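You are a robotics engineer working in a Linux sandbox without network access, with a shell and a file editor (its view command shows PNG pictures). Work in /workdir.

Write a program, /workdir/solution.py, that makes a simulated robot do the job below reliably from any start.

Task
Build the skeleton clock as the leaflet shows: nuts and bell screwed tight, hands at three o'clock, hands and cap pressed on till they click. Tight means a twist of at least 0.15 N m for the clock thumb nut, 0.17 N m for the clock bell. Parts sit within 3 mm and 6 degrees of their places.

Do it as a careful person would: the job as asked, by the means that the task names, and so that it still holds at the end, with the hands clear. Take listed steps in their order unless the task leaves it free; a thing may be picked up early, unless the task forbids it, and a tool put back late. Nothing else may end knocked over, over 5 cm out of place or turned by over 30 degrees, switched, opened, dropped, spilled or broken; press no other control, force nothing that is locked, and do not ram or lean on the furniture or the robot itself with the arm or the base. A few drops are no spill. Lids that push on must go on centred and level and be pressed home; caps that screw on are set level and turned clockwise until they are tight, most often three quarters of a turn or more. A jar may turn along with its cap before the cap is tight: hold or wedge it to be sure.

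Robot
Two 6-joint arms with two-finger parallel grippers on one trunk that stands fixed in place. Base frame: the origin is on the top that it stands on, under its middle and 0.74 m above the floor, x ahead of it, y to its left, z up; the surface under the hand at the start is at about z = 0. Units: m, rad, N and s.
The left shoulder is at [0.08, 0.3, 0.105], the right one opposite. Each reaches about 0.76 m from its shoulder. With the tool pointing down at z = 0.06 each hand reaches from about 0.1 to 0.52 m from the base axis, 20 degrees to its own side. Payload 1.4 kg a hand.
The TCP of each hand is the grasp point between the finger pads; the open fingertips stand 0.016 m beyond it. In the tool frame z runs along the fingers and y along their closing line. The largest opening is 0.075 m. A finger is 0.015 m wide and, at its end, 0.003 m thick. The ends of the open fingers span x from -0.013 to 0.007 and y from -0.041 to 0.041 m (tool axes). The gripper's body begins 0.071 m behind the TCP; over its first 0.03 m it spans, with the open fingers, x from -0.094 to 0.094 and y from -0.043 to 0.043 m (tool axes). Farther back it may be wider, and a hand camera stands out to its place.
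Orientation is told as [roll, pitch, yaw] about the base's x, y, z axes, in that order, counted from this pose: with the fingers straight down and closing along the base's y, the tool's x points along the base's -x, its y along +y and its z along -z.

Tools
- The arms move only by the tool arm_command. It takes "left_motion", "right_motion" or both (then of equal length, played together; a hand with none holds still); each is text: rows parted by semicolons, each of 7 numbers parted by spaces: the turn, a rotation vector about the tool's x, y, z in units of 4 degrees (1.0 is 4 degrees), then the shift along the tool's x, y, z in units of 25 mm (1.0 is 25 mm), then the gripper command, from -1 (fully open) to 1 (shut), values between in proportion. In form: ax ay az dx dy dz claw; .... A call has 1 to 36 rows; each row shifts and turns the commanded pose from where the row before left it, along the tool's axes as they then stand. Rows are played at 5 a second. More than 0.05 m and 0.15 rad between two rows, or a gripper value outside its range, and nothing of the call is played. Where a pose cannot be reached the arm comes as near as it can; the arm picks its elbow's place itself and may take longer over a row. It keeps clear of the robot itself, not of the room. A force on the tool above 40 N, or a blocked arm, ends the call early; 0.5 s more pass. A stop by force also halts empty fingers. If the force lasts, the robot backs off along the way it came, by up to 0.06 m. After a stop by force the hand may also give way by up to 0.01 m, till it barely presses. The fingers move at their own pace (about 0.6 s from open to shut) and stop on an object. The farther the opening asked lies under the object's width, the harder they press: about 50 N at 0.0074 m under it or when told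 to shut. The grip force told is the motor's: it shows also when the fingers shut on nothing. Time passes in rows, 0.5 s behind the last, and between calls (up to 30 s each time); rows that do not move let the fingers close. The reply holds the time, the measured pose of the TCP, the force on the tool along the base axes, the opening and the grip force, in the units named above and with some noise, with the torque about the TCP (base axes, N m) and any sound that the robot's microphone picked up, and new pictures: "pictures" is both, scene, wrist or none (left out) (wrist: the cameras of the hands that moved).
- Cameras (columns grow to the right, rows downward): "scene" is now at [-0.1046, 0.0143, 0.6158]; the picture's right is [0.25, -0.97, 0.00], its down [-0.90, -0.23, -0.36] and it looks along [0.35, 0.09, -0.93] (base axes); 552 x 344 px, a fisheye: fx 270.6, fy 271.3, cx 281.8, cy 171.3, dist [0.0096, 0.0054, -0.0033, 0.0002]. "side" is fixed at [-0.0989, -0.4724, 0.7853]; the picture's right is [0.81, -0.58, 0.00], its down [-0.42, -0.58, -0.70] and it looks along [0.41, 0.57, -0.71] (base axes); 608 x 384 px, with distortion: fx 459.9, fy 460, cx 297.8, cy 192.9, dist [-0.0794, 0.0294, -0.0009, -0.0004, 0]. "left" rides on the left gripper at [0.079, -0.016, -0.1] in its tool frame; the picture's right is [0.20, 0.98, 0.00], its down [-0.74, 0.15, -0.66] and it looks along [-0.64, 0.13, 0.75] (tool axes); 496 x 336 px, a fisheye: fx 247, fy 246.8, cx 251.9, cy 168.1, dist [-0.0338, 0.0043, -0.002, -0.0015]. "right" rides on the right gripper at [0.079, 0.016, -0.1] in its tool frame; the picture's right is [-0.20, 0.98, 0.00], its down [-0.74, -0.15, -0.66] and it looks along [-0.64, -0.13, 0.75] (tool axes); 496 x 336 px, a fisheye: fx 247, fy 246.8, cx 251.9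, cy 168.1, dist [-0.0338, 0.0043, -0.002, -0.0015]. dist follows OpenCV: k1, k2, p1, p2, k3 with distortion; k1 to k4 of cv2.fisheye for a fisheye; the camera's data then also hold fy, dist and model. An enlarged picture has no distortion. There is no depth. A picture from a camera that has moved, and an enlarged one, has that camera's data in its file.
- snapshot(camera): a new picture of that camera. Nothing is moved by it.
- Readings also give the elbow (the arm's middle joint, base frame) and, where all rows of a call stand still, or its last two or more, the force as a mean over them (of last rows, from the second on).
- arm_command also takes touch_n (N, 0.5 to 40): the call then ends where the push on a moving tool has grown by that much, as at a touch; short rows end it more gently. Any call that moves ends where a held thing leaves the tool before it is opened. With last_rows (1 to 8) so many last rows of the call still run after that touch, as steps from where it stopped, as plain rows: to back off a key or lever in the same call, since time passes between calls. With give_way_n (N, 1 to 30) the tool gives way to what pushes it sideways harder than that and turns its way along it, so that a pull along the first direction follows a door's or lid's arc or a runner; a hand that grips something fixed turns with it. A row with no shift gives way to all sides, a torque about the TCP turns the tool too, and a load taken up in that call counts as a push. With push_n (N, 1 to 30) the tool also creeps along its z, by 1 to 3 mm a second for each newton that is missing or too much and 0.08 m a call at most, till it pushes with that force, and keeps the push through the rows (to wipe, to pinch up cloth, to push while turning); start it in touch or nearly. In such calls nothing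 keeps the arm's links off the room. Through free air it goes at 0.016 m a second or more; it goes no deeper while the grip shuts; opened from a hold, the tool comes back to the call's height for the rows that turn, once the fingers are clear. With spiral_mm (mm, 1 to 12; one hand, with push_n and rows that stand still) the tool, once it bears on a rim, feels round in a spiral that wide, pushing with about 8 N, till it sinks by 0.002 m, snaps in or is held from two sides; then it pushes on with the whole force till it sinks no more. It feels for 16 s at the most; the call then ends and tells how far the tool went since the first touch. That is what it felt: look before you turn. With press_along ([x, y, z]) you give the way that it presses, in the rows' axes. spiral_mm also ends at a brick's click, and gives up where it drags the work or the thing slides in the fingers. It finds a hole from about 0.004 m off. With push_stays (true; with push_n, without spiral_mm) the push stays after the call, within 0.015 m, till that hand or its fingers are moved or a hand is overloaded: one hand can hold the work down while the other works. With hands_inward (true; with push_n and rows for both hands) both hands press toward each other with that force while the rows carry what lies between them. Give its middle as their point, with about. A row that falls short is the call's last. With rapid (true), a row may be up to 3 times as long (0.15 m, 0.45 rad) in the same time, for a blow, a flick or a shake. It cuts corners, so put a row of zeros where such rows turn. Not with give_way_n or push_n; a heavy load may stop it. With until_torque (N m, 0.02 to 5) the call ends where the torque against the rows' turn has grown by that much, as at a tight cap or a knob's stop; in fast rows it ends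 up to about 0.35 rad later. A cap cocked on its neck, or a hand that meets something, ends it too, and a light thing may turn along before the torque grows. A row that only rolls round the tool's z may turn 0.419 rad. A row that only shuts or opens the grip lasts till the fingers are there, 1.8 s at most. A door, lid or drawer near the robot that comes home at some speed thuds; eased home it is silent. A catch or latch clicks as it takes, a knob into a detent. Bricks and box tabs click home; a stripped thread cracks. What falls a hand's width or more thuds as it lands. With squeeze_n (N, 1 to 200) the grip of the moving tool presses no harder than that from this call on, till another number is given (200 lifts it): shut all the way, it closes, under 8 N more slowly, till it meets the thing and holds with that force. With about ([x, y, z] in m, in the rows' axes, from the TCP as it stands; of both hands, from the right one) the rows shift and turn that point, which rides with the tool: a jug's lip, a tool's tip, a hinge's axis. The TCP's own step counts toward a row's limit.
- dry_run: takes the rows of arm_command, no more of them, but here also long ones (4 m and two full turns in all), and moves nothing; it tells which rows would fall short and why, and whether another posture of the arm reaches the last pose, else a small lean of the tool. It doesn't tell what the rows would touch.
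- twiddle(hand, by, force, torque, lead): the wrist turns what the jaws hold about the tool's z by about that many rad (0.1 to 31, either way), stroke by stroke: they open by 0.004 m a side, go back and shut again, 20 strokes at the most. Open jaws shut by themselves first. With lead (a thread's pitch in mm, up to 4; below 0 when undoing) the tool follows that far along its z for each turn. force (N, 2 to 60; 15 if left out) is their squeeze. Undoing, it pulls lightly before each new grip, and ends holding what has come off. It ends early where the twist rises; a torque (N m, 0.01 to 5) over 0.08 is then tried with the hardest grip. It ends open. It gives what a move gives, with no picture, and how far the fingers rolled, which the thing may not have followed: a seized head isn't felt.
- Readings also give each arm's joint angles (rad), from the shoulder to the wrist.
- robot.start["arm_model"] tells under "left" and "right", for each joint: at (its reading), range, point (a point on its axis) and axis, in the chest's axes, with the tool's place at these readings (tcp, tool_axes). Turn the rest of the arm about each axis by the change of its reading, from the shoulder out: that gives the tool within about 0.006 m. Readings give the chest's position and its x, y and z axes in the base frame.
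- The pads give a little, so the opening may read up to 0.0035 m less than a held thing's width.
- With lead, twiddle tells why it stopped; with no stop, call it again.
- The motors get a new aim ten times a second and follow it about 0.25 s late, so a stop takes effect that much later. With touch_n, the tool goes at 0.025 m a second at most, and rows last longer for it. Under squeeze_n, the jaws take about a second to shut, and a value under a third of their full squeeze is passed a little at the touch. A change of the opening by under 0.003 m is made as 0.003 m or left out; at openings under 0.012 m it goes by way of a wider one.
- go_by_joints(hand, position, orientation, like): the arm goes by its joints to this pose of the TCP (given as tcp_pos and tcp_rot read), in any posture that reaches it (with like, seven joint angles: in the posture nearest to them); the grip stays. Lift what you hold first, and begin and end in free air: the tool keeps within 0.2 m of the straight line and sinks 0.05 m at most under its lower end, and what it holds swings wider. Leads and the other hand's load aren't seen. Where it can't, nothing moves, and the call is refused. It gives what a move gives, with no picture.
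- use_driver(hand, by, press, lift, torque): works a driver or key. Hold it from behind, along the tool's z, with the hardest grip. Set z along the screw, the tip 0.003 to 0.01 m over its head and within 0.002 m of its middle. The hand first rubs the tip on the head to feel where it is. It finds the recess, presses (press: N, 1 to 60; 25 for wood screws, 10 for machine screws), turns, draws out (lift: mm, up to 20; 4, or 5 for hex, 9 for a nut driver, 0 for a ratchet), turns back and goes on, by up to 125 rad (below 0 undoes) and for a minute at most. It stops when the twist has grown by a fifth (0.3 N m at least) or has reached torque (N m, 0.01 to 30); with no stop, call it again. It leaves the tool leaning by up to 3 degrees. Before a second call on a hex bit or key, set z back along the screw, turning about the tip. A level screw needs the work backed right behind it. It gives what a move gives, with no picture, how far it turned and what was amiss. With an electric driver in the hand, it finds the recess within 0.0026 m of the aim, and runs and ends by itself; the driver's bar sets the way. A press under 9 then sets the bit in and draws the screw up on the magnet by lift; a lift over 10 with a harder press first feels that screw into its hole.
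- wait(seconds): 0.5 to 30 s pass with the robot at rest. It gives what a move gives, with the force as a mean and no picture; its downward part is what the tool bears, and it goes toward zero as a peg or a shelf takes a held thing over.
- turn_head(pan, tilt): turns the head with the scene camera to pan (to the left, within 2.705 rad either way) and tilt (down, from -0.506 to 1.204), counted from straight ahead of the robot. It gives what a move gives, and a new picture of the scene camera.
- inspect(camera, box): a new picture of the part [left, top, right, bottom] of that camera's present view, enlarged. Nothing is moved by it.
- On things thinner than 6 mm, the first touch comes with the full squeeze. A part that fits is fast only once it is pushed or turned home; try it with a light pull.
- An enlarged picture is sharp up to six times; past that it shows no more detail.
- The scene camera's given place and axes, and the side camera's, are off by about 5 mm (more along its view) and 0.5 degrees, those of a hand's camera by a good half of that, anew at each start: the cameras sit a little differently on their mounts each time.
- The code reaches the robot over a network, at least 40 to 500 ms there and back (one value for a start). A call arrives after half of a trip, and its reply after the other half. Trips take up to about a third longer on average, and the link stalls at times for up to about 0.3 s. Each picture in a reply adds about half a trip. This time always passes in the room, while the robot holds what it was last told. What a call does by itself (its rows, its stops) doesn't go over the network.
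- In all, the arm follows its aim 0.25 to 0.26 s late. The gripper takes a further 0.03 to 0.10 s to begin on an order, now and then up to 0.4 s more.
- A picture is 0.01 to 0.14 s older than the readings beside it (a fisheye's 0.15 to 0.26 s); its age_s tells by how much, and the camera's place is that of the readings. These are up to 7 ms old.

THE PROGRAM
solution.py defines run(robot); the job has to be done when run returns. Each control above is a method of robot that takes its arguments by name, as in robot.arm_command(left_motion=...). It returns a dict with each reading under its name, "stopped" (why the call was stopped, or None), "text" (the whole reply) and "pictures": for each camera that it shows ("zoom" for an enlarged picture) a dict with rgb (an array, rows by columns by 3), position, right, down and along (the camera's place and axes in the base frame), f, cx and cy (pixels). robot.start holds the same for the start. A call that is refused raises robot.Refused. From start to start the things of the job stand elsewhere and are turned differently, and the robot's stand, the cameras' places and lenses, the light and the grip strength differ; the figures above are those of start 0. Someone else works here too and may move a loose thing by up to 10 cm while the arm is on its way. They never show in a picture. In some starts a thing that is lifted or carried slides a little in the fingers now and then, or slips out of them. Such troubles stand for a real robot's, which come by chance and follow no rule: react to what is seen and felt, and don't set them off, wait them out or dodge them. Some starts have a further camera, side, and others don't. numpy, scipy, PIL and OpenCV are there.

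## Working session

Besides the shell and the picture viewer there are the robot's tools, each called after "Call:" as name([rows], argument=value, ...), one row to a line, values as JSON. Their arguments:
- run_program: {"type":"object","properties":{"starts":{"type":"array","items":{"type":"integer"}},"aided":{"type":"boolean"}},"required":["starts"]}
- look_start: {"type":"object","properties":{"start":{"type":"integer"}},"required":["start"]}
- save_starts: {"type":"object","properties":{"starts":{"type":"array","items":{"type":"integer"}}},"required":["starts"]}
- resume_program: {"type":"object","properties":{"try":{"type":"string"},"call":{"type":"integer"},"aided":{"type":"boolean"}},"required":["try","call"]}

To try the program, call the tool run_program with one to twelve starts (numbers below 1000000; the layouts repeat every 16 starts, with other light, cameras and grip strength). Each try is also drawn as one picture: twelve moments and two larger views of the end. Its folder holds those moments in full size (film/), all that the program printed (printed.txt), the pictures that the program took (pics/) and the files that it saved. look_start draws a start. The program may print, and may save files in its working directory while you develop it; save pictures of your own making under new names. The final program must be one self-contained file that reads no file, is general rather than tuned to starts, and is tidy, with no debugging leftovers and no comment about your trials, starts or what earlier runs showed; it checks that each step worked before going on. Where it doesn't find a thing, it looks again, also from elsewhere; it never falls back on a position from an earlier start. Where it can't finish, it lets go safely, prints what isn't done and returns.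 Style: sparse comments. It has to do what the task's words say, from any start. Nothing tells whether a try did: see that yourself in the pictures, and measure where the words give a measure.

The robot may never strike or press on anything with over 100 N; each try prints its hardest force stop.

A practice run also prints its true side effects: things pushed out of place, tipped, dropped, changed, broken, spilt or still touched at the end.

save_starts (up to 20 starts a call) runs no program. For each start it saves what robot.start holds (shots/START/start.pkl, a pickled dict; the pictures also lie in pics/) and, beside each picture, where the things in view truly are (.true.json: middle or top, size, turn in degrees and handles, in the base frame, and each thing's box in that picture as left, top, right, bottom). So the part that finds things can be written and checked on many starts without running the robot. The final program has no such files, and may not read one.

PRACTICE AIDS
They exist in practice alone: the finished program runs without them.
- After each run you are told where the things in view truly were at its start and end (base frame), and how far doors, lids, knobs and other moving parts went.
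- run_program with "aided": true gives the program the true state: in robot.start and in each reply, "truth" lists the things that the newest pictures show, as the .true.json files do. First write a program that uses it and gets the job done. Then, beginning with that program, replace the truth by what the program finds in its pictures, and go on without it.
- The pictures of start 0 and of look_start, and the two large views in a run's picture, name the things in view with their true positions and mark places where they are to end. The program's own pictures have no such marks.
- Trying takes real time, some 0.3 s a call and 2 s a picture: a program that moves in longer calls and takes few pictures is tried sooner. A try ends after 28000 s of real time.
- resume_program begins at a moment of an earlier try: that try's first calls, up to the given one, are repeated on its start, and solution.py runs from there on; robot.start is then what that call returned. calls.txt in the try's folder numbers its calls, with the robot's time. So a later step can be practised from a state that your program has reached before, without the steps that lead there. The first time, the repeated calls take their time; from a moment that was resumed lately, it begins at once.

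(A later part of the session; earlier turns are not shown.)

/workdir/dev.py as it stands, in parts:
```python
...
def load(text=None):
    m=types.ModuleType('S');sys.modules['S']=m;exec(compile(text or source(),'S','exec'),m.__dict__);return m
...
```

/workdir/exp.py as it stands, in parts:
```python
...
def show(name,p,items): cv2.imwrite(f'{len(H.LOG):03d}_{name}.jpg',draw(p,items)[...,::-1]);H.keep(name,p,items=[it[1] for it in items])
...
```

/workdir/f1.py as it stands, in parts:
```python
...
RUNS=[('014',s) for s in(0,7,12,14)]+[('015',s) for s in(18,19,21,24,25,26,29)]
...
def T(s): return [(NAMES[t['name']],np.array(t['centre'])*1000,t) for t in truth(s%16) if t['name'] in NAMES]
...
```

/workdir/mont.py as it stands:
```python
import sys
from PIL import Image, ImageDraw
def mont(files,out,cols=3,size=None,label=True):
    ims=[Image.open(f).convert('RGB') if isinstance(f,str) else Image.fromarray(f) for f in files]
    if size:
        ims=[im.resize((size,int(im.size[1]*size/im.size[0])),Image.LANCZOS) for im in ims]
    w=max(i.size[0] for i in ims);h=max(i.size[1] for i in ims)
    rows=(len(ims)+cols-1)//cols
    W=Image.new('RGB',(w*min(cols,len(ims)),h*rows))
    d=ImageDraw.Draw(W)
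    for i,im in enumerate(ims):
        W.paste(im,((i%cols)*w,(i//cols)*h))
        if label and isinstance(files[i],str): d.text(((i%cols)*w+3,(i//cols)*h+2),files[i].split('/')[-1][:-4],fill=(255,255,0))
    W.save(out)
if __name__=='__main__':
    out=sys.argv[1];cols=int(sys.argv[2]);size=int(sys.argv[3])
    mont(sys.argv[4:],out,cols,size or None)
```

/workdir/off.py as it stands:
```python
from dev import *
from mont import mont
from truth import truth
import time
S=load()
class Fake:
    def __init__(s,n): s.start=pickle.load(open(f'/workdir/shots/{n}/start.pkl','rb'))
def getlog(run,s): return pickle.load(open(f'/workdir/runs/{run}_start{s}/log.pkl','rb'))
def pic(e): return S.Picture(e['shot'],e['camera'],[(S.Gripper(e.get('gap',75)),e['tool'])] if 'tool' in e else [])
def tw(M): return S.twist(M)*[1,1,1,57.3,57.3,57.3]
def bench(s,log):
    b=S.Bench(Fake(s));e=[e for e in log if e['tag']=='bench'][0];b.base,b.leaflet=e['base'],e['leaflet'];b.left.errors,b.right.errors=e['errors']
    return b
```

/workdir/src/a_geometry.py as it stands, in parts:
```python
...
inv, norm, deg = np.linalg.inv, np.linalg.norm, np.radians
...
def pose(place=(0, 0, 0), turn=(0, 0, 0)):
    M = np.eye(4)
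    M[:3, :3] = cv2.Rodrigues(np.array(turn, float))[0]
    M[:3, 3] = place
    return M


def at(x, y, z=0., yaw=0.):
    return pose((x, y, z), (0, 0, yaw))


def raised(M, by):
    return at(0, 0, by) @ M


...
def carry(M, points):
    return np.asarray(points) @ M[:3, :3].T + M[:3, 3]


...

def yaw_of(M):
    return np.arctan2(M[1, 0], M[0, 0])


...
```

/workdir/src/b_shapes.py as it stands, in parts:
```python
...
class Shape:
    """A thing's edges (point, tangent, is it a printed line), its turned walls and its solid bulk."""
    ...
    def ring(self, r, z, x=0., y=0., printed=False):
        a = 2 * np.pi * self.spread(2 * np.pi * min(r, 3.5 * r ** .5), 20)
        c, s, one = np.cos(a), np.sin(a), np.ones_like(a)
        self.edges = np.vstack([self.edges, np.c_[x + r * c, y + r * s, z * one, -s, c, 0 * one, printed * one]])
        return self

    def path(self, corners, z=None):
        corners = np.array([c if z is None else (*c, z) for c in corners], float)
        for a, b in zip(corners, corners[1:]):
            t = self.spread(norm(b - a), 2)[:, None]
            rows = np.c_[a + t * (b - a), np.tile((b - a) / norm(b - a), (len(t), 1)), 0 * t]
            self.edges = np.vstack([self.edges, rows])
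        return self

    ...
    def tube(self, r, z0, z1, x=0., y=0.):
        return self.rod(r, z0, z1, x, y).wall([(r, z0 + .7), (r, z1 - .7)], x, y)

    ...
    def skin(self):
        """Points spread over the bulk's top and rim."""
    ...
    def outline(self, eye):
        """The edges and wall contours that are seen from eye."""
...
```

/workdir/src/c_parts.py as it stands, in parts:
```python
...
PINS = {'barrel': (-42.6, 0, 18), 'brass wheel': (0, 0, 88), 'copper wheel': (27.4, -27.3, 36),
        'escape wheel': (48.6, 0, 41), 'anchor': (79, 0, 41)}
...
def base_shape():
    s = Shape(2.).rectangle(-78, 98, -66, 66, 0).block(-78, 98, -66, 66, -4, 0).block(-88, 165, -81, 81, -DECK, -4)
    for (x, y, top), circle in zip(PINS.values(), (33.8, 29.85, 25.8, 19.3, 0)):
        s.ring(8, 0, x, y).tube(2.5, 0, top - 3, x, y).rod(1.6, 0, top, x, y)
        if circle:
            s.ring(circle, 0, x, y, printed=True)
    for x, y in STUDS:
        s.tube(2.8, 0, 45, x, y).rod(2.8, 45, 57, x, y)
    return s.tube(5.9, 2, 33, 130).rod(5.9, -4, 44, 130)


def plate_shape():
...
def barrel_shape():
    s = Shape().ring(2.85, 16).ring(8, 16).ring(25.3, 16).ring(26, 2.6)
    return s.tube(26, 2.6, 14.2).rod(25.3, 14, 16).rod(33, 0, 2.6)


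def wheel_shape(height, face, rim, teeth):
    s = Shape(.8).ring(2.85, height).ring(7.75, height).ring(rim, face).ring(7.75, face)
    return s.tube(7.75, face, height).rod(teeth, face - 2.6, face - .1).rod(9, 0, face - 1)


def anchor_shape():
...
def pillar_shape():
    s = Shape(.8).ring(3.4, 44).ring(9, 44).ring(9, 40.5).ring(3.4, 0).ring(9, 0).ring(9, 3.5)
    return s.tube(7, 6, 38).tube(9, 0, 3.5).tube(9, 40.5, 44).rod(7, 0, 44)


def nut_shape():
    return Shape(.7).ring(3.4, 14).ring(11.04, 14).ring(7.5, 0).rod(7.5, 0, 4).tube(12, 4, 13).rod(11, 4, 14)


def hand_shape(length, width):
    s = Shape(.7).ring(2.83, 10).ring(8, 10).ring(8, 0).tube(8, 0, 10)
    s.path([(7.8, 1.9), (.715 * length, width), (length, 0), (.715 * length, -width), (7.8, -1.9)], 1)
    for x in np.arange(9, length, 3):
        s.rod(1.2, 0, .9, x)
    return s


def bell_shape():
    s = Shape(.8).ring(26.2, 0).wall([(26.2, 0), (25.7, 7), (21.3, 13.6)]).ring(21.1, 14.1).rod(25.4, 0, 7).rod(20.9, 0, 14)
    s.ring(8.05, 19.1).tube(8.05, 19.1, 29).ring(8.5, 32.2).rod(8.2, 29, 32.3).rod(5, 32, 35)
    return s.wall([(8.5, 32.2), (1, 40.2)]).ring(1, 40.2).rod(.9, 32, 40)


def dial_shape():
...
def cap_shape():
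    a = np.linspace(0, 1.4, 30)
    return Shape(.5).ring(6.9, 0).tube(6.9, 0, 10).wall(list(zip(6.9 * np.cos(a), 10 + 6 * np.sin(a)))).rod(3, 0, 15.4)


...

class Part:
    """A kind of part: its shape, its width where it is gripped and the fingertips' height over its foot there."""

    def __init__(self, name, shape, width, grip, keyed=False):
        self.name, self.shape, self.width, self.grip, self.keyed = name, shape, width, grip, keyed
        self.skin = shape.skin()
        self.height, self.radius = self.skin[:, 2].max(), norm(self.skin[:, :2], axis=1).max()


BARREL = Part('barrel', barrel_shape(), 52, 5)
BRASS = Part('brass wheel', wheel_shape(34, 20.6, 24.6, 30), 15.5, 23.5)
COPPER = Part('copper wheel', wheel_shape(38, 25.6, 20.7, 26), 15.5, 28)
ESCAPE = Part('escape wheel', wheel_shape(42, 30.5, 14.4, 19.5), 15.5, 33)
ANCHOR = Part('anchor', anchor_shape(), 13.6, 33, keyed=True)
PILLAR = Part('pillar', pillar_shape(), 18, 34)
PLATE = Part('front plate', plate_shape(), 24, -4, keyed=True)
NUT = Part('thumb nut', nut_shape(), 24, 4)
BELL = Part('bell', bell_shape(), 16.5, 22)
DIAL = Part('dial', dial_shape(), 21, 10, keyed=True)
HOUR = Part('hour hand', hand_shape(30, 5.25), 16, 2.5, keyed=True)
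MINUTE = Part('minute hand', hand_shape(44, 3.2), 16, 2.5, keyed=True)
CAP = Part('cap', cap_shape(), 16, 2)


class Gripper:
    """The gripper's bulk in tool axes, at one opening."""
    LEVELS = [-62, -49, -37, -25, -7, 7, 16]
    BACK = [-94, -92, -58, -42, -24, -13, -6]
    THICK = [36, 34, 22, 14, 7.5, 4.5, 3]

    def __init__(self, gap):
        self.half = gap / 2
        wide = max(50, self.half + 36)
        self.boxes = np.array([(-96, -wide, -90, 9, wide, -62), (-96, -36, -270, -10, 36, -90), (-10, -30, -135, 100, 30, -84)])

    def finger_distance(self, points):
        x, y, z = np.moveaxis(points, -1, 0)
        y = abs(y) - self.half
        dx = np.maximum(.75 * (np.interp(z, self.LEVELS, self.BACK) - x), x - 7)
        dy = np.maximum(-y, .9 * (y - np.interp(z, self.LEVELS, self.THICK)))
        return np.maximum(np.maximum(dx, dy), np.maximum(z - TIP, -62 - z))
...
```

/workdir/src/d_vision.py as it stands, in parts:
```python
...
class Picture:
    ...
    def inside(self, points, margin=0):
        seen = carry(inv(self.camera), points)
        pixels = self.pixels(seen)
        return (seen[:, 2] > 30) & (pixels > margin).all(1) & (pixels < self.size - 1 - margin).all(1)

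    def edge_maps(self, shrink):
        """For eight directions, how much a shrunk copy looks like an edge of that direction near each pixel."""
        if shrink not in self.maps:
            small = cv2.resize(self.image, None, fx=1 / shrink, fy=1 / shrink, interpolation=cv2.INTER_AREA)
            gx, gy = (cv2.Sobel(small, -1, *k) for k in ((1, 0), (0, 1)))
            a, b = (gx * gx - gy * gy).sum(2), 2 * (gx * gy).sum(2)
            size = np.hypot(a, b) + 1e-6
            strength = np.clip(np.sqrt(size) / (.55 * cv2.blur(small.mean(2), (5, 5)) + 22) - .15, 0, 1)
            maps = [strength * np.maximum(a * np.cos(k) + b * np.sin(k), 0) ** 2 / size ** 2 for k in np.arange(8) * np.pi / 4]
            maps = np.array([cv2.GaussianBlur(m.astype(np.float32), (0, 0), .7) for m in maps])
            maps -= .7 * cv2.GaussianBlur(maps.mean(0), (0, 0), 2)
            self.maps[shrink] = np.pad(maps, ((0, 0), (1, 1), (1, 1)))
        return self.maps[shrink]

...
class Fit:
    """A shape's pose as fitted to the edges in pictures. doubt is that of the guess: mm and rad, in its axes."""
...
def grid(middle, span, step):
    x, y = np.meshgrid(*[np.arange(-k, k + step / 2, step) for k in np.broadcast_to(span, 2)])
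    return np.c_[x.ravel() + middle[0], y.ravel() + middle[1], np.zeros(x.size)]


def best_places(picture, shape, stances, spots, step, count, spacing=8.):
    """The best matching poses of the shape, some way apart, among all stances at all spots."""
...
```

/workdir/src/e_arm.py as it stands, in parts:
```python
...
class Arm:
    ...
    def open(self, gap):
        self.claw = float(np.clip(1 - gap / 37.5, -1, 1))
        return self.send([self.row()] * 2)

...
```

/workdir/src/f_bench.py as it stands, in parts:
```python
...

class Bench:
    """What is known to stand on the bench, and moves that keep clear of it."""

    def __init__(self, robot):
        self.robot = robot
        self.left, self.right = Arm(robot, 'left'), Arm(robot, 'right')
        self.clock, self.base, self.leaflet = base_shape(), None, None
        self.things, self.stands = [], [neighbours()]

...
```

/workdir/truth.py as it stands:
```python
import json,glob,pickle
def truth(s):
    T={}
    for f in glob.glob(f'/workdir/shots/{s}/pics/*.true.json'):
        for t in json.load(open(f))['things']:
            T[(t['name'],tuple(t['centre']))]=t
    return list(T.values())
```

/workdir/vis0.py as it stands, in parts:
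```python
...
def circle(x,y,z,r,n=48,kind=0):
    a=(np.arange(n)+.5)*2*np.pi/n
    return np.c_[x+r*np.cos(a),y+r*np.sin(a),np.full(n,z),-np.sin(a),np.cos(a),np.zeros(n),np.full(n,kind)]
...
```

View /workdir/start0/pics/000_scene.png

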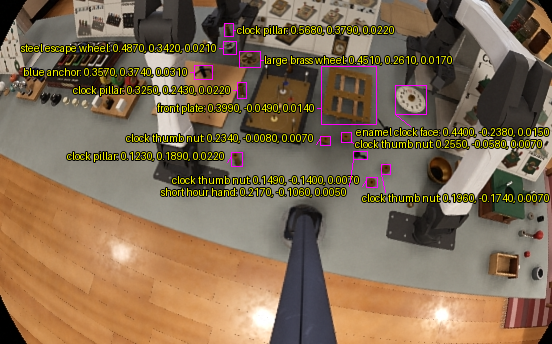

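View /workdir/start0/pics/000_side.png

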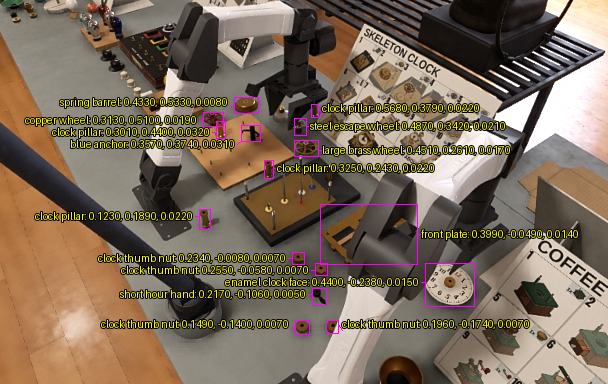

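```bash
cd /workdir && python - <<'E'
import re
p='src/c_parts.py';t=open(p).read()
t=t.replace('''    s = Shape().ring(2.85, 16).ring(8, 16).ring(25.3, 16).ring(26, 2.6)
    return s.tube(26, 2.6, 14.2).rod(25.3, 14, 16).rod(33, 0, 2.6)''','''    s = Shape().ring(2.85, 16).ring(8, 16).ring(25, 15.2).ring(26, 14.13)
    return s.tube(26, 2.6, 14.13).rod(25, 14, 15.2).rod(33, 0, 2.6)''')
a=t.index('class Part:');b=t.index('class Gripper:')
t=t[:a]+'''class Part:
    """A kind of part. It is gripped across width, with the fingertips at grip over its foot.
    Its colour shows on the ring (radius, height); turns is how many ways round it is looked for."""

    def __init__(self, name, shape, width, grip, colour, ring, count=1, turns=1):
        self.name, self.shape, self.width, self.grip = name, shape, width, grip
        self.colour, self.patch, self.count, self.turns = colour, Shape(3.).ring(*ring).edges[:, :3], count, turns
        self.skin = shape.skin()
        self.height, self.radius = self.skin[:, 2].max(), norm(self.skin[:, :2], axis=1).max()

    def doubt(self, shift, lift, tilt):
        return shift, shift, lift, tilt, tilt, .15 if self.turns > 1 else 1e-4

    def stances(self, tilts=(0,)):
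        """Its poses on the top at these tilts."""
        stances = []
        for tilt in tilts:
            for way in circle(int(14 * np.sin(tilt) + 5) if tilt else 1):
                for yaw in circle(self.turns):
                    M = at(0, 0, 0, way) @ pose(turn=(tilt, 0, 0)) @ at(0, 0, -self.height / 2, yaw)
                    stances.append(raised(M, 3 - carry(M, self.skin)[:, 2].min()))
        return stances


BARREL = Part('barrel', barrel_shape(), 52, 5, 'brass', (16, 15.2))
BRASS = Part('brass wheel', wheel_shape(34, 20.6, 24.6, 30), 15.5, 23.5, 'brass', (26.3, 20.6))
COPPER = Part('copper wheel', wheel_shape(38, 25.6, 20.7, 26), 15.5, 28, 'copper', (22.4, 25.6))
ESCAPE = Part('escape wheel', wheel_shape(42, 30.5, 14.4, 19.5), 15.5, 33, 'steel', (15.6, 30.5))
ANCHOR = Part('anchor', anchor_shape(), 13.6, 33, 'blue', (5, 42), turns=12)
PILLAR = Part('pillar', pillar_shape(), 18, 34, 'brass', (6.2, 44), count=4)
PLATE = Part('front plate', plate_shape(), 24, -4, 'brass', (8, 3), turns=24)
NUT = Part('thumb nut', nut_shape(), 24, 4, 'brass', (7, 14), count=4)
BELL = Part('bell', bell_shape(), 16.5, 22, 'steel', (15, 14))
DIAL = Part('dial', dial_shape(), 21, 10, 'steel', (20, 8), turns=3)
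HOUR = Part('hour hand', hand_shape(30, 5.25), 16, 2.5, 'black', (5.5, 10), turns=16)
MINUTE = Part('minute hand', hand_shape(44, 3.2), 16, 2.5, 'black', (5.5, 10), turns=24)
CAP = Part('cap', cap_shape(), 14, 2, 'brass', (4, 8))
LOOSE = [BARREL, BRASS, COPPER, ESCAPE, ANCHOR, PILLAR, NUT, BELL, DIAL, HOUR, MINUTE, CAP]


'''+t[b:]
open(p,'w').write(t)
p='src/a_geometry.py';t=open(p).read()
t=t.replace('''def yaw_of(M):''','''def circle(count):
    return np.arange(count) * 2 * np.pi / count


def yaw_of(M):''')
open(p,'w').write(t)
p='src/c_parts.py';t=open(p).read()
t=t.replace('''    for (x, y, top), circle in zip(PINS.values(), (33.8, 29.85, 25.8, 19.3, 0)):''','''    for (x, y, top), mark in zip(PINS.values(), (33.8, 29.85, 25.8, 19.3, 0)):''').replace('''        if circle:
            s.ring(circle, 0''','''        if mark:
            s.ring(mark, 0''')
open(p,'w').write(t)
E
python - <<'E'
import sys;sys.path.insert(0,'/workdir')
from off import *
log=getlog('015',25);T=[e for e in log if e['tag']=='tile'];print(len(T),T[0].keys(),[ (e['tag']) for e in log if e['tag']!='tile'])
mont([e['shot']['rgb'] for e in T],'/workdir/v/m.png',9,170)
E
```

```text
45 dict_keys(['tag', 'shot', 'camera', 'tool', 'spot', 'side']) ['sights', 'sights', 'sights', 'sights', 'sights', 'sights', 'sights', 'sights', 'sights', 'leaflet', 'leaflet', 'sights', 'sights', 'sights', 'sights', 'sights', 'sights', 'sights', 'bench']
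```

View /workdir/v/m.png

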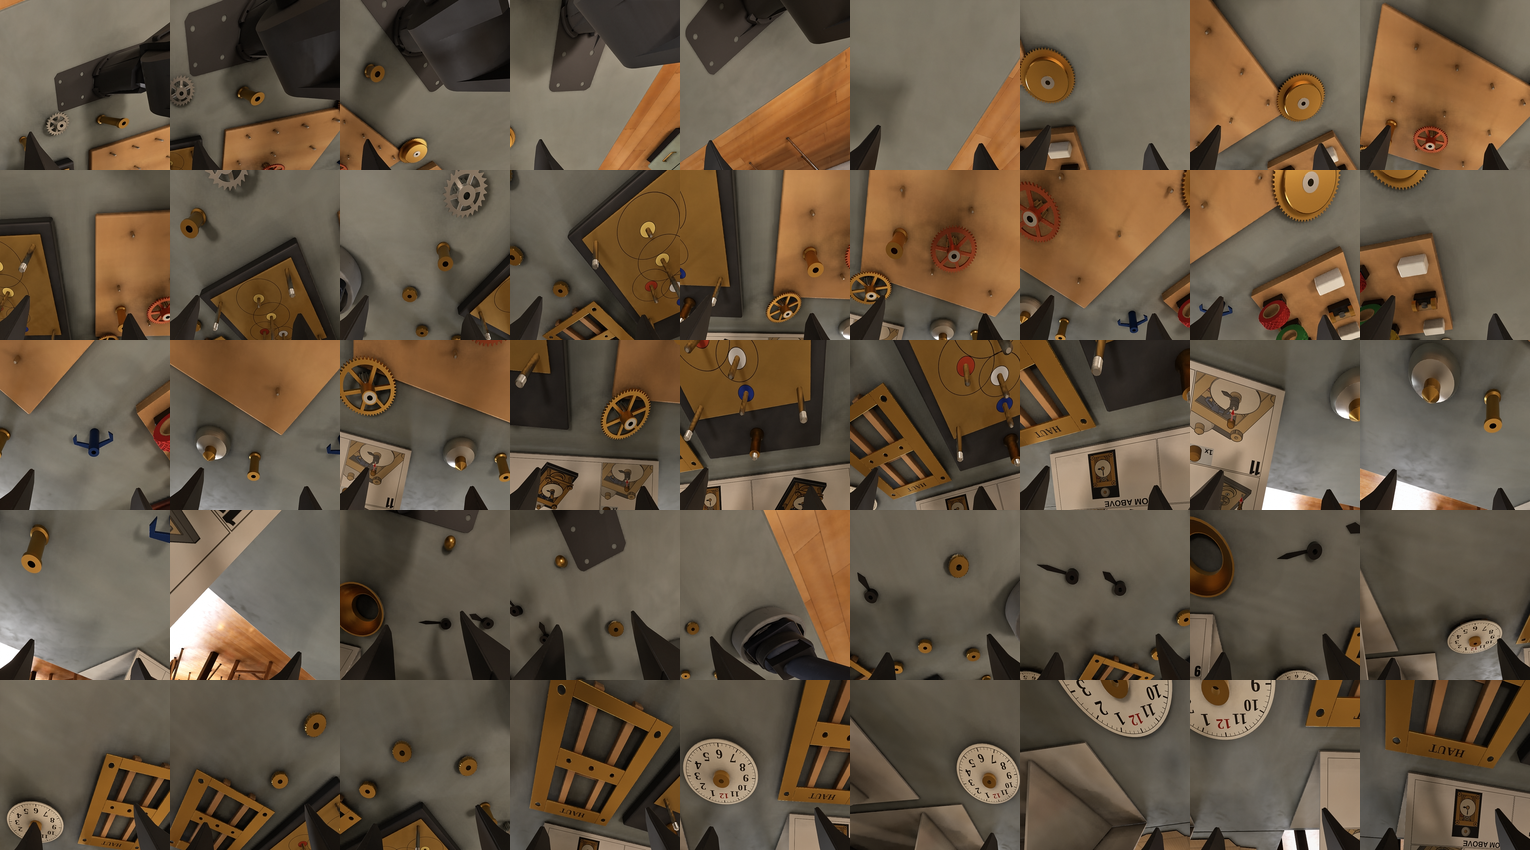

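```bash
cd /workdir && sed -i "s/'steel', (20, 8), turns=3/'steel', (20, 8), turns=5/" src/c_parts.py && python - <<'E'
p='src/d_vision.py';t=open(p).read()
t=t.replace('''    def edge_maps(self, shrink):''','''    def colours(self, points):
        pixels = self.pixels(carry(inv(self.camera), points)).astype(np.float32)
        return cv2.remap(self.image, pixels[None], None, cv2.INTER_LINEAR, borderMode=cv2.BORDER_REPLICATE)[0]

    def edge_maps(self, shrink):''')
open(p,'w').write(t)
E
cat > src/d_vision2.py <<'E'
def colour_name(colour):
    r, g, b = colour
    warmth = (r - b) / (r + g + b + 1e-6)
    if warmth < -.2:
        return 'blue'
    if warmth > .14 and r + g + b > 1.1:
        return 'brass' if g - b > .38 * (r - b) else 'copper'
    return 'black' if r + g + b < 1.6 else 'steel' if r + g + b < 5.5 else 'glare'


def twelve_ahead(picture, M):
    """The dial's pose, turned so that x points at its red numeral; None if that doesn't show."""
    patch = grid((32, 0), 5, .5) + 8.1 * UP
    redness = []
    for yaw in circle(12):
        r, g, b = picture.colours(carry(M @ at(0, 0, 0, yaw), patch)).T
        redness.append(np.percentile((r - g) / (r + g + b + 20), 92))
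    order = np.argsort(redness)
    return M @ at(0, 0, 0, circle(12)[order[-1]]) if redness[order[-1]] > redness[order[-3]] + .05 else None


class Thing:
    """A part where it was seen, how well it matched there and from where it was seen."""

    def __init__(self, part, place, score=1., length=1e3, eye=None):
        self.part, self.place, self.score, self.eye = part, place, score, eye
        self.weight = (score - .4) * length

    @property
    def middle(self):
        return carry(self.place, UP * self.part.height / 2)

    def explains(self, other):
        """Whether the other is just a piece of this one."""
        points = carry(self.place, np.vstack([self.part.skin, self.part.shape.edges[:, :3]])) - other.eye
        rays = [point - other.eye for point in (other.middle, carry(other.place, UP * other.part.height))]
        return any(norm(np.cross(points, ray), axis=1).min() < 5 * norm(ray) for ray in rays)


def sightings(picture, part, middle, span, grey, stances=None, most=2):
    """What looks like the part within span of middle."""
    step = float(np.clip(span / 20, 1.5, 2.5))
    spots = grid(middle, span, step)
    spots = spots[(norm(spots[:, :2] - middle[:2], axis=1) <= span) & picture.inside(spots + UP * part.height / 2)]
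    places = best_places(picture, part.shape, stances or part.stances(), spots, step, most, 14) if len(spots) else []
    found = []
    for match, M in places:
        if match < .12:
            break
        fit = Fit(part.shape, M, [picture], part.doubt(4, 6, .1 if stances or part is DIAL else .04), 2)
        points = part.shape.outline(carry(inv(fit.pose), picture.camera[:3, 3]))
        colour = colour_name(np.median(picture.colours(carry(fit.pose, part.patch)), 0) / grey)
        odd = colour not in (part.colour, 'glare')
        low = carry(fit.pose, part.skin)[:, 2].min()
        score = fit.score - .25 * odd - .02 * max(-3 - low, low - 15, 0)
        if fit.count > .6 * len(points) and score > .45:
            found.append(Thing(part, fit.pose, score, fit.count * part.shape.step, picture.camera[:3, 3]))
    return found


def sift(found, known=()):
    """The sightings that nothing better explains, best first."""
    kept = list(known)
    for thing in sorted(found, key=lambda thing: -thing.weight):
        if not any(other.explains(thing) for other in kept):
            kept.append(thing)
    return kept[len(known):]


E
cat > f6.py <<'E'
from f1 import *
from multiprocessing import Pool
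def one(a):
    run,s=a;log=getlog(run,s);b=bench(s,log);t0=time.time()
    tiles=[e for e in log if e['tag']=='tile'];found=[]
    grey={side:np.median([np.median(e['shot']['rgb'][::8,::8].reshape(-1,3),0) for e in tiles if e['side']==side],0) for side in('left','right')}
    for i,e in enumerate(tiles):
        p=pic(e)
        for part in S.LOOSE:
            for t in S.sightings(p,part,e['spot'],85,grey[e['side']]):
                found.append((part.name,t.place,t.score,t.weight,t.eye,i))
    return run,s,found,time.time()-t0
if __name__=='__main__':
    R=Pool(2).map(one,RUNS);pickle.dump(R,open('f6.pkl','wb'));print([round(r[3]) for r in R])
E
cat > f7.py <<'E'
from f1 import *
R=pickle.load(open('f6.pkl','rb'));BY={p.name:p for p in S.LOOSE}
for run,s,found,_ in R:
    b=bench(s,getlog(run,s));F=[]
    for n,M,sc,w,eye,i in found:
        t=S.Thing(BY[n],M,sc,1,eye);t.weight=w;t.i=i;u,v,_=S.carry(S.inv(b.base),t.middle)
        if not(-95<u<170 and abs(v)<85): F.append(t)
    K=S.sift(F);tr=T(s);out=[]
    for part in S.LOOSE:
        row=[]
        for t in [t for t in K if t.part is part][:part.count+2]:
            d=min([S.norm(c[:2]-t.middle[:2]) for nme,c,_ in tr if nme==part.name],default=None)
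            row.append('%.2f%s#%d'%(t.score,'?' if d is None else '' if d<25 else 'X',t.i))
        out.append(part.name[:3]+' '+','.join(row))
    print(s,' | '.join(out))
E
OMP_NUM_THREADS=1 python f6.py && python f7.py
```

```text
multiprocessing.pool.RemoteTraceback: 
"""
Traceback (most recent call last):
  File "/workdir/f6.py", line 10, in one
    for t in S.sightings(p,part,e['spot'],85,grey[e['side']]):
             ~~~~~~~~~~~^^^^^^^^^^^^^^^^^^^^^^^^^^^^^^^^^^^^^
  File "S", line 564, in sightings
TypeError: Thing.__init__() takes from 3 to 4 positional arguments but 6 were given
"""

The above exception was the direct cause of the following exception:

Traceback (most recent call last):
  File "/workdir/f6.py", line 14, in <module>
    R=Pool(2).map(one,RUNS);pickle.dump(R,open('f6.pkl','wb'));print([round(r[3]) for r in R])
TypeError: Thing.__init__() takes from 3 to 4 positional arguments but 6 were given
```

```bash
cd /workdir && python - <<'E'
p='src/f_bench.py';t=open(p).read()
a=t.index('class Thing:');b=t.index('class Bench:');open(p,'w').write(t[:a]+t[b:])
E
OMP_NUM_THREADS=1 python f6.py && python f7.py
```

```text
multiprocessing.pool.RemoteTraceback: 
"""
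Traceback (most recent call last):
  File "/workdir/f6.py", line 4, in one
    run,s=a;log=getlog(run,s);b=bench(s,log);t0=time.time()
                                ~~~~~^^^^^^^
  File "/workdir/off.py", line 12, in bench
    b=S.Bench(Fake(s));e=[e for e in log if e['tag']=='bench'][0];b.base,b.leaflet=e['base'],e['leaflet'];b.left.errors,b.right.errors=e['errors']
              ~~~~^^^
  File "/workdir/off.py", line 7, in __init__
    def __init__(s,n): s.start=pickle.load(open(f'/workdir/shots/{n}/start.pkl','rb'))
                                           ~~~~^^^^^^^^^^^^^^^^^^^^^^^^^^^^^^^^^^^^^^
FileNotFoundError: [Errno 2] No such file or directory: '/workdir/shots/18/start.pkl'
"""

The above exception was the direct cause of the following exception:

Traceback (most recent call last):
  File "/workdir/f6.py", line 14, in <module>
    R=Pool(2).map(one,RUNS);pickle.dump(R,open('f6.pkl','wb'));print([round(r[3]) for r in R])
FileNotFoundError: [Errno 2] No such file or directory: '/workdir/shots/18/start.pkl'
```

```bash
cd /workdir && sed -i "s#shots/{n}/start#shots/{n%16}/start#" off.py && OMP_NUM_THREADS=1 python f6.py 2>&1 | tail -5 && python f7.py
```

```text
[43, 36, 37, 40, 41, 37, 44, 48, 48, 47, 46]
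0 bar 0.89#18 | bra 0.87#21 | cop 0.84#16 | esc 0.89#20 | anc 0.75#14 | pil 0.89#25,0.85#8,0.84#0,0.78#6 | thu 0.89#34,0.86#33,0.85#28,0.75#12,0.70#29 | bel 0.74?#19 | dia 0.93#31 | hou 0.87#33 | min 0.90?#32,0.48?#3 | cap 0.46?#39
7 bar 0.75#12 | bra 0.78#15 | cop 0.85#1 | esc 0.81#9 | anc 0.72#20 | pil 0.84#14,0.83#10,0.81#0 | thu 0.91#31,0.80#31,0.77#6,0.58#7 | bel 0.72?#22 | dia 0.94#34 | hou 0.92#28 | min 0.90?#29 | cap 0.92?#31,0.64?#29,0.51?#28
12 bar 0.79#14 | bra 0.80#15 | cop 0.76#1 | esc 0.77#10 | anc  | pil 0.82#13,0.78#11,0.74#16,0.61#20 | thu 0.92#28,0.91#29,0.88#29 | bel 0.75?#21 | dia 0.50#32 | hou 0.86#25 | min 0.88?#24 | cap 0.66?#25,0.61?#27,0.57?#11
14 bar 0.79#13 | bra 0.83#20 | cop 0.81#0 | esc 0.74#0 | anc 0.84#16 | pil 0.84#25,0.82#6,0.82#6,0.73#7 | thu 0.86#30,0.85#24,0.81#26,0.80#25,0.48X#21 | bel 0.71?#18 | dia 0.86#28 | hou 0.88#27,0.46X#26 | min 0.86?#27 | cap 0.56?#38,0.55?#29
18 bar 0.68#20 | bra 0.74#29 | cop 0.46#8 | esc 0.79#19 | anc 0.54#12 | pil 0.84#20,0.79#28,0.77#22,0.73#14 | thu 0.72#39,0.71#11,0.71#12,0.65#12 | bel 0.73?#27 | dia 0.63#41 | hou 0.81#36 | min  | cap 0.94?#39,0.52?#26
19 bar 0.83#15 | bra 0.87#21 | cop 0.86#1 | esc 0.87#6 | anc 0.79#0 | pil 0.86#14,0.80#8,0.82#8 | thu 0.85#11,0.79#36,0.82#34,0.60X#25 | bel 0.71?#27 | dia  | hou 0.89#35 | min  | cap 0.94?#30,0.68?#17,0.47?#18
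21 bar 0.84#17 | bra 0.88#2 | cop 0.84#3 | esc 0.86#27 | anc 0.86#8 | pil 0.85#19,0.83#15,0.83#22,0.81#16 | thu 0.92#30,0.86#33,0.85X#41,0.83#0,0.64X#23 | bel 0.71?#26 | dia  | hou 0.91#33 | min 0.89?#33 | cap 0.93?#30,0.58?#41,0.52?#43
24 bar 0.76#6 | bra 0.67#21 | cop 0.68#14 | esc 0.71#8 | anc 0.69#10 | pil 0.80#21,0.76#21,0.75#6,0.64X#30 | thu 0.76#33,0.75X#35,0.68#37,0.65#37 | bel 0.67?#27 | dia  | hou 0.86#32 | min 0.85?#34 | cap 0.91?#33,0.67?#17,0.61?#41
25 bar 0.85#7 | bra  | cop 0.84#14 | esc 0.87#0 | anc 0.87#18 | pil 0.86#19,0.84#11,0.82#13,0.82#2 | thu 0.87#37,0.86#38,0.86#38,0.83#32 | bel 0.76?#26 | dia 0.92#40 | hou 0.85#33 | min 0.92?#29 | cap 0.90?#30,0.56?#21,0.45?#24
26 bar 0.83#15 | bra 0.75#27 | cop 0.74#7 | esc 0.78#5,0.49X#31 | anc  | pil 0.83#22,0.80#24,0.76#28,0.82#16 | thu 0.85#10,0.81#10,0.78#38,0.67#38,0.66#1,0.63X#23 | bel 0.83?#21 | dia 0.83#39 | hou 0.90#37 | min 0.86?#35 | cap 0.89?#32,0.55?#26,0.47?#35
29 bar 0.91#27 | bra 0.80#5 | cop 0.77#16 | esc 0.87#2 | anc 0.86#14 | pil 0.85#17,0.82#20,0.78#8,0.85#6 | thu 0.90#9,0.85#11,0.81#10,0.65#0,0.62X#23 | bel 0.85?#21,0.49?#31 | dia 0.88#39 | hou 0.91#36 | min 0.90?#35 | cap 0.89?#34,0.54?#26
```

```bash
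cd /workdir && cat > f8.py <<'E'
from f1 import *
# show tiles nearest to given truth name or given tile ids
def tiles(s): return [e for e in getlog('014' if s<16 else '015',s) if e['tag']=='tile']
def near(s,name):
    c=[c for n,c,_ in T(s) if n==name][0];E=tiles(s);return sorted(E,key=lambda e:S.norm(e['spot'][:2]-c[:2]))[:1]
if __name__=='__main__':
  ims=[e['shot']['rgb'] for e in near(21,'dial')+near(24,'dial')+near(12,'dial')+near(12,'anchor')+near(26,'anchor')+near(18,'copper wheel')]
  for s in(0,12,14): ims+=[e['shot']['rgb'] for e in tiles(s) if e['side']=='right'][:6]
  mont(ims,'v/m.png',6,250)
E
python f8.py
```

```text
(no output)
```

View /workdir/v/m.png

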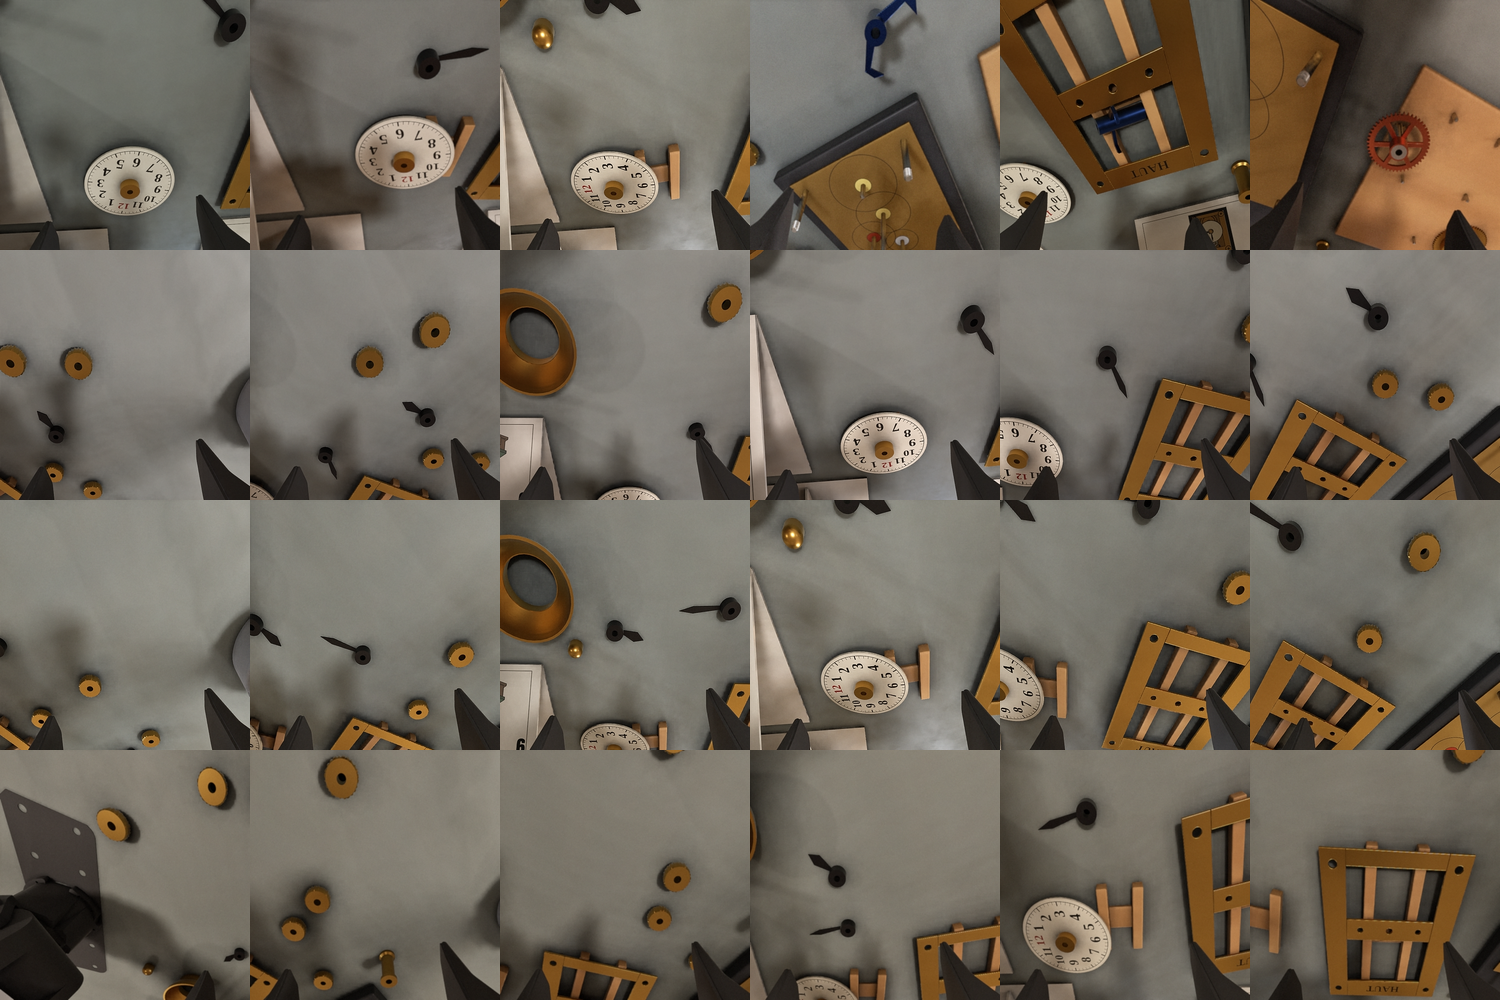

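```bash
cd /workdir && cat runs/*/printed.txt | grep '   >' | sed 's/[0-9][0-9.]*/N/g' | cut -c1-260 | sort | uniq -c | sort -rn | head -24; cat solution.py; tail -12 runs/012_start0/printed.txt; head -c 600 runs/015_start18/calls.txt; ls runs/015_start18 | head
```

```text
     16    > N arm_command right hand out of reach, approached as far as the arm can: row N (row N: the arm would meet the robot's body; short by N m and N rad)
     11    > N arm_command right hand out of reach, approached as far as the arm can: row N (row N: joint N at its end (N is at the shoulder); short by N m and N rad)
      2    > N arm_command left hand out of reach, approached as far as the arm can: row N (row N: joint N at its end (N is at the shoulder); short by N m and N rad)
      1    > N dry_run every row is in reach
      1    > N arm_command stopped in row N (left hand): the force on the tool changed by as much as was asked; the commanded pose now lies on the row's line, as far along as the tool got
import sys; sys.path.insert(0,'/workdir')
from exp import *
def run(robot):
    S,_=setup(robot);rng=np.random.default_rng(int(1e4*robot.start['left_tcp_pos'][2]));out=[]
    for side,k in(('left',1),('right',-1)):
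      L=S.Arm(robot,side);n=0
      while n<(330 if k>0 else 130):
        z=rng.choice([4,34,60,90,130]);turn=rng.uniform(-2,2);lean=rng.uniform(-.7,.6)
        if n%3: 
            be=rng.uniform(-1.3,1.8)*k;p=S.carry(S.at(60,300*k,z,be),(rng.uniform(70,210),0,0));o=S.carry(S.at(60,300*k,60,be+.2*k),(270,0,0))
        else:
            p=S.carry(S.at(0,0,z,k*rng.uniform(-.5,1.6)),(rng.uniform(60,150),0,0));be=L.bearing(p);o=p+[110,40*k,0];o[2]=60
        G=S.tool_at(p,be+turn,lean)
        if not L.reaches(G): continue
        P=[L.reading,S.tool_at((330,300*k,60),0,.1),S.tool_at(o,be+turn*.5,lean*.5),S.tool_at((o+p)/2,be+turn,lean),G]
        t=robot.dry_run(**{side+'_motion':'; '.join(L.row(S.inv(a)@b) for a,b in zip(P,P[1:]))})['text'];out.append((side,G,t));n+=1
    pickle.dump(out,open('dry.pkl','wb'))
  99  152.1 z 82.9 tip [283.09 127.29 128.04] lag [-0.79  0.47  1.53] F [ 0.53 -0.84  1.83] M [ 0.01  0.08 -0.05] gap 14.4 50.1 
  inhand 0.23 183 change [-0.19  0.07  0.59  0.58 -0.05 -0.  ] top in tool [1.07 0.35 2.59]
   > 101 arm_command stopped in row 5 (left hand): the force on the tool changed by as much as was asked; the commanded pose now lies on the row's line, as far along as the tool got
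 101  154.7 z 76.5 tip [282.23 127.75 121.09] lag [-0.  0.  0.] F [-5.8  4.1 -2.4] M [-0.04 -0.01 -0.01] gap 14.3 50.0 stopped in row 5 (left hand): the force on the tool changed by as much as was asked; the commanded pose now lies on the row's line, as far along as the tool got
  inhand 0.26 180 change [ 0.94  0.25 -0.46  0.27  0.17  0.  ] top in tool [0.06 0.44 3.12]
  base 0.86 407 [ 0.38 -0.98 -0.7  -0.08 -0.06  0.27]
  at [-2.55  0.84 76.21  0.98  0.16 -0.16]
 104  157.7 open tip [283.82 126.07 121.21] lag [ 2.27  0.51 -0.17] F [-4.67  4.08 -3.16] M [-0.08 -0.01 -0.09] gap 23.2 0.1 
 105  159.0 up tip [285.1  126.86 152.52] lag [ 3.03 -0.89  1.11] F [-5.1  3.6 -4.3] M [-0.09 -0.05 -0.04] gap 23.2 0.1 
  locate brass wheel 0.16 [283.32 127.87  24.13   0.05  -0.07 -34.5 ]
  base 0.75 789 [ 0.78 -0.99 -0.14 -0.15 -0.15  0.22]
  final [-1.    0.08  0.03  0.11  0.16 -0.22]
1 1.8 s turn_head
2 2.3 s inspect
3 3.0 s inspect
4 3.5 s inspect
5 5.7 s arm_command
6 5.9 s inspect
7 9.2 s arm_command
8 9.4 s inspect
9 13.1 s arm_command
10 13.3 s inspect
11 19.2 s arm_command
12 19.5 s inspect
13 25.8 s arm_command
14 26.0 s inspect
15 29.7 s arm_command
16 30.0 s inspect
17 34.0 s arm_command
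18 34.3 s inspect
19 38.5 s arm_command
20 38.7 s inspect
21 41.8 s arm_command
22 42.0 s inspect
23 46.1 s arm_command
24 46.4 s inspect
25 49.5 s arm_command
26 49.8 s inspect
27 52.7 s arm_command
28 53.0 s inspect
29 55.0 s arm_command
30 55.2 s inspect
31 59.0 s arm_command
3calls.txt
film
film.png
log.pkl
pics
printed.txt
solution.py
```

```bash
cd /workdir && python - <<'E'
from f1 import *
b=bench(0,getlog('014',0));L=b.left
print(L.limits,L.points,L.axes,L.rest,L.zero,sep='\n')
for s in range(16):
    print(s,' '.join('%s(%d,%d,%d)'%(n[:3],*c) for n,c,t in sorted(T(s),key=lambda x:x[0])))
print(T(0)[0][2])
E
```

```text
[[-2.58  3.02]
 [-1.54  2.06]
 [ 0.03  3.05]
 [-1.54  1.54]
 [ 0.03  3.11]
 [-2.06  2.06]]
[[ 59.9 300.1  64. ]
 [ 79.9 300.  104.9]
 [189.6 299.5 345.1]
 [441.5 298.3 357.3]
 [481.5 298.2 283.6]
 [442.2 298.1 248. ]]
[[ 0.    0.   -1.  ]
 [ 0.    1.    0.  ]
 [ 0.    1.    0.  ]
 [ 0.    1.    0.  ]
 [ 1.   -0.    0.01]
 [-0.01  0.01  1.  ]]
[[ -1.    -0.01   0.01 399.1 ]
 [ -0.01   1.    -0.01 296.8 ]
 [ -0.01  -0.01  -1.   116.7 ]
 [  0.     0.     0.     1.  ]]
[0.   0.43 1.33 1.37 1.56 0.01]
0 anc(357,374,31) bar(433,533,8) bra(451,261,17) cop(313,510,19) dia(440,-238,15) esc(487,342,21) fro(399,-49,14) hou(217,-106,5) pil(568,379,22) pil(123,189,22) pil(301,440,32) pil(325,243,22) thu(234,-8,7) thu(255,-58,7) thu(149,-140,7) thu(196,-174,7)
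1 anc(274,414,31) bar(391,449,18) bra(473,346,17) cop(500,552,19) dia(430,-199,15) esc(56,441,21) fro(405,-9,14) hou(236,-180,5) pil(417,523,32) pil(462,420,22) pil(133,589,22) pil(357,346,32) thu(159,108,7) thu(146,10,7) thu(154,-37,7) thu(240,-42,7)
2 anc(342,94,21) bar(358,515,18) bra(452,653,17) cop(260,367,29) dia(434,-103,15) esc(375,639,21) fro(411,49,14) hou(257,-79,5) pil(444,590,22) pil(454,354,22) pil(463,409,22) pil(452,502,22) thu(273,62,7) thu(182,38,7) thu(37,88,7) thu(239,12,7)
3 anc(118,182,21) bar(363,442,18) bra(446,336,27) cop(158,318,19) dia(431,-261,10) esc(178,513,21) fro(356,-48,14) hou(212,-80,5) pil(252,340,32) pil(439,254,22) pil(343,350,32) pil(343,270,8) thu(220,-31,7) thu(57,79,7) thu(228,-196,7) thu(116,-159,7)
4 anc(488,402,21) bar(466,549,8) bra(71,131,17) cop(245,428,29) dia(418,-230,15) esc(244,344,31) fro(402,-56,14) hou(301,-228,5) pil(374,415,32) pil(124,416,22) pil(227,284,32) pil(195,538,22) thu(261,11,7) thu(197,-74,7) thu(222,-126,7) thu(47,-126,7)
5 anc(277,368,31) bar(274,519,8) bra(174,284,17) cop(122,411,19) dia(424,-231,15) esc(539,474,21) fro(380,-55,14) hou(206,-209,5) pil(349,590,22) pil(353,409,32) pil(437,302,32) pil(381,541,22) thu(94,131,7) thu(174,-79,7) thu(204,-139,7) thu(144,-130,7)
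6 anc(112,467,21) bar(367,535,8) bra(467,405,17) cop(453,318,19) dia(414,-248,15) esc(258,518,21) fro(381,-47,14) hou(173,-119,5) pil(37,467,22) pil(145,201,22) pil(350,312,32) pil(272,251,32) thu(115,32,7) thu(164,56,7) thu(188,-11,7) thu(59,-71,7)
7 anc(356,98,21) bar(206,618,8) bra(397,544,27) cop(77,449,19) dia(502,-87,11) esc(364,375,31) fro(390,57,14) hou(248,-84,5) pil(-2,486,22) pil(305,622,22) pil(295,491,32) pil(146,211,22) thu(220,67,7) thu(104,131,7) thu(113,-10,7) thu(227,17,7)
8 anc(172,192,21) bar(97,504,8) bra(411,353,27) cop(416,265,29) dia(400,-210,13) esc(253,285,31) fro(401,-55,14) hou(178,-140,5) pil(562,379,22) pil(171,381,8) pil(174,532,22) pil(500,343,22) thu(265,-41,7) thu(201,-1,7) thu(168,-92,7) thu(148,-225,7)
9 anc(373,561,21) bar(186,487,14) bra(433,278,18) cop(331,366,29) dia(458,-187,15) esc(105,180,21) fro(394,-43,14) hou(194,-147,5) pil(347,303,32) pil(475,483,22) pil(138,287,22) pil(127,118,22) thu(122,35,7) thu(257,-13,7) thu(183,-27,7) thu(79,-107,7)
10 anc(392,49,19) bar(363,451,18) bra(616,495,17) cop(155,456,19) dia(438,-92,15) esc(20,557,21) fro(374,52,14) hou(246,-33,5) pil(236,483,32) pil(523,556,22) pil(463,342,22) pil(492,137,22) thu(147,193,7) thu(187,92,7) thu(120,18,7) thu(187,11,7)
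11 anc(464,244,21) bar(317,488,18) bra(400,331,27) cop(271,318,29) dia(417,-252,15) esc(128,406,21) fro(388,-48,14) hou(261,-202,5) pil(385,414,32) pil(578,463,22) pil(72,458,22) pil(160,193,22) thu(114,88,7) thu(102,33,7) thu(162,-96,7) thu(220,-99,7)
12 anc(154,206,21) bar(375,450,18) bra(416,343,27) cop(137,422,19) dia(426,-255,10) esc(281,477,31) fro(400,-61,14) hou(264,-244,5) pil(445,560,22) pil(650,364,22) pil(488,228,22) pil(209,537,22) thu(174,42,7) thu(188,-68,7) thu(267,-62,7) thu(113,-223,7)
13 anc(419,367,31) bar(615,491,8) bra(61,532,17) cop(254,542,29) dia(438,-126,15) esc(132,377,21) fro(398,62,14) hou(271,-76,5) pil(98,455,22) pil(472,586,22) pil(166,610,22) pil(342,337,22) thu(124,144,7) thu(159,62,7) thu(230,86,7) thu(76,13,7)
14 anc(463,521,21) bar(361,244,18) bra(467,213,17) cop(147,187,19) dia(438,-304,9) esc(150,295,21) fro(394,-112,14) hou(261,-290,5) pil(287,414,32) pil(292,466,22) pil(158,460,22) pil(170,-26,22) thu(251,-41,7) thu(189,-125,7) thu(231,-113,7) thu(115,-187,7)
15 anc(254,384,31) bar(297,589,18) bra(136,417,17) cop(393,430,29) dia(407,-149,12) esc(98,560,21) fro(380,45,14) hou(243,-62,5) pil(377,566,32) pil(154,513,22) pil(376,507,32) pil(321,509,32) thu(143,83,7) thu(234,38,7) thu(169,17,7) thu(150,-49,7)
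{'name': 'spring barrel', 'centre': [0.433, 0.533, 0.008], 'size': [0.066, 0.065, 0.016], 'yaw': -98.0, 'tilt': 0, 'foot_top_z': [0.0, 0.016], 'box': [399, 138, 441, 184]}
```

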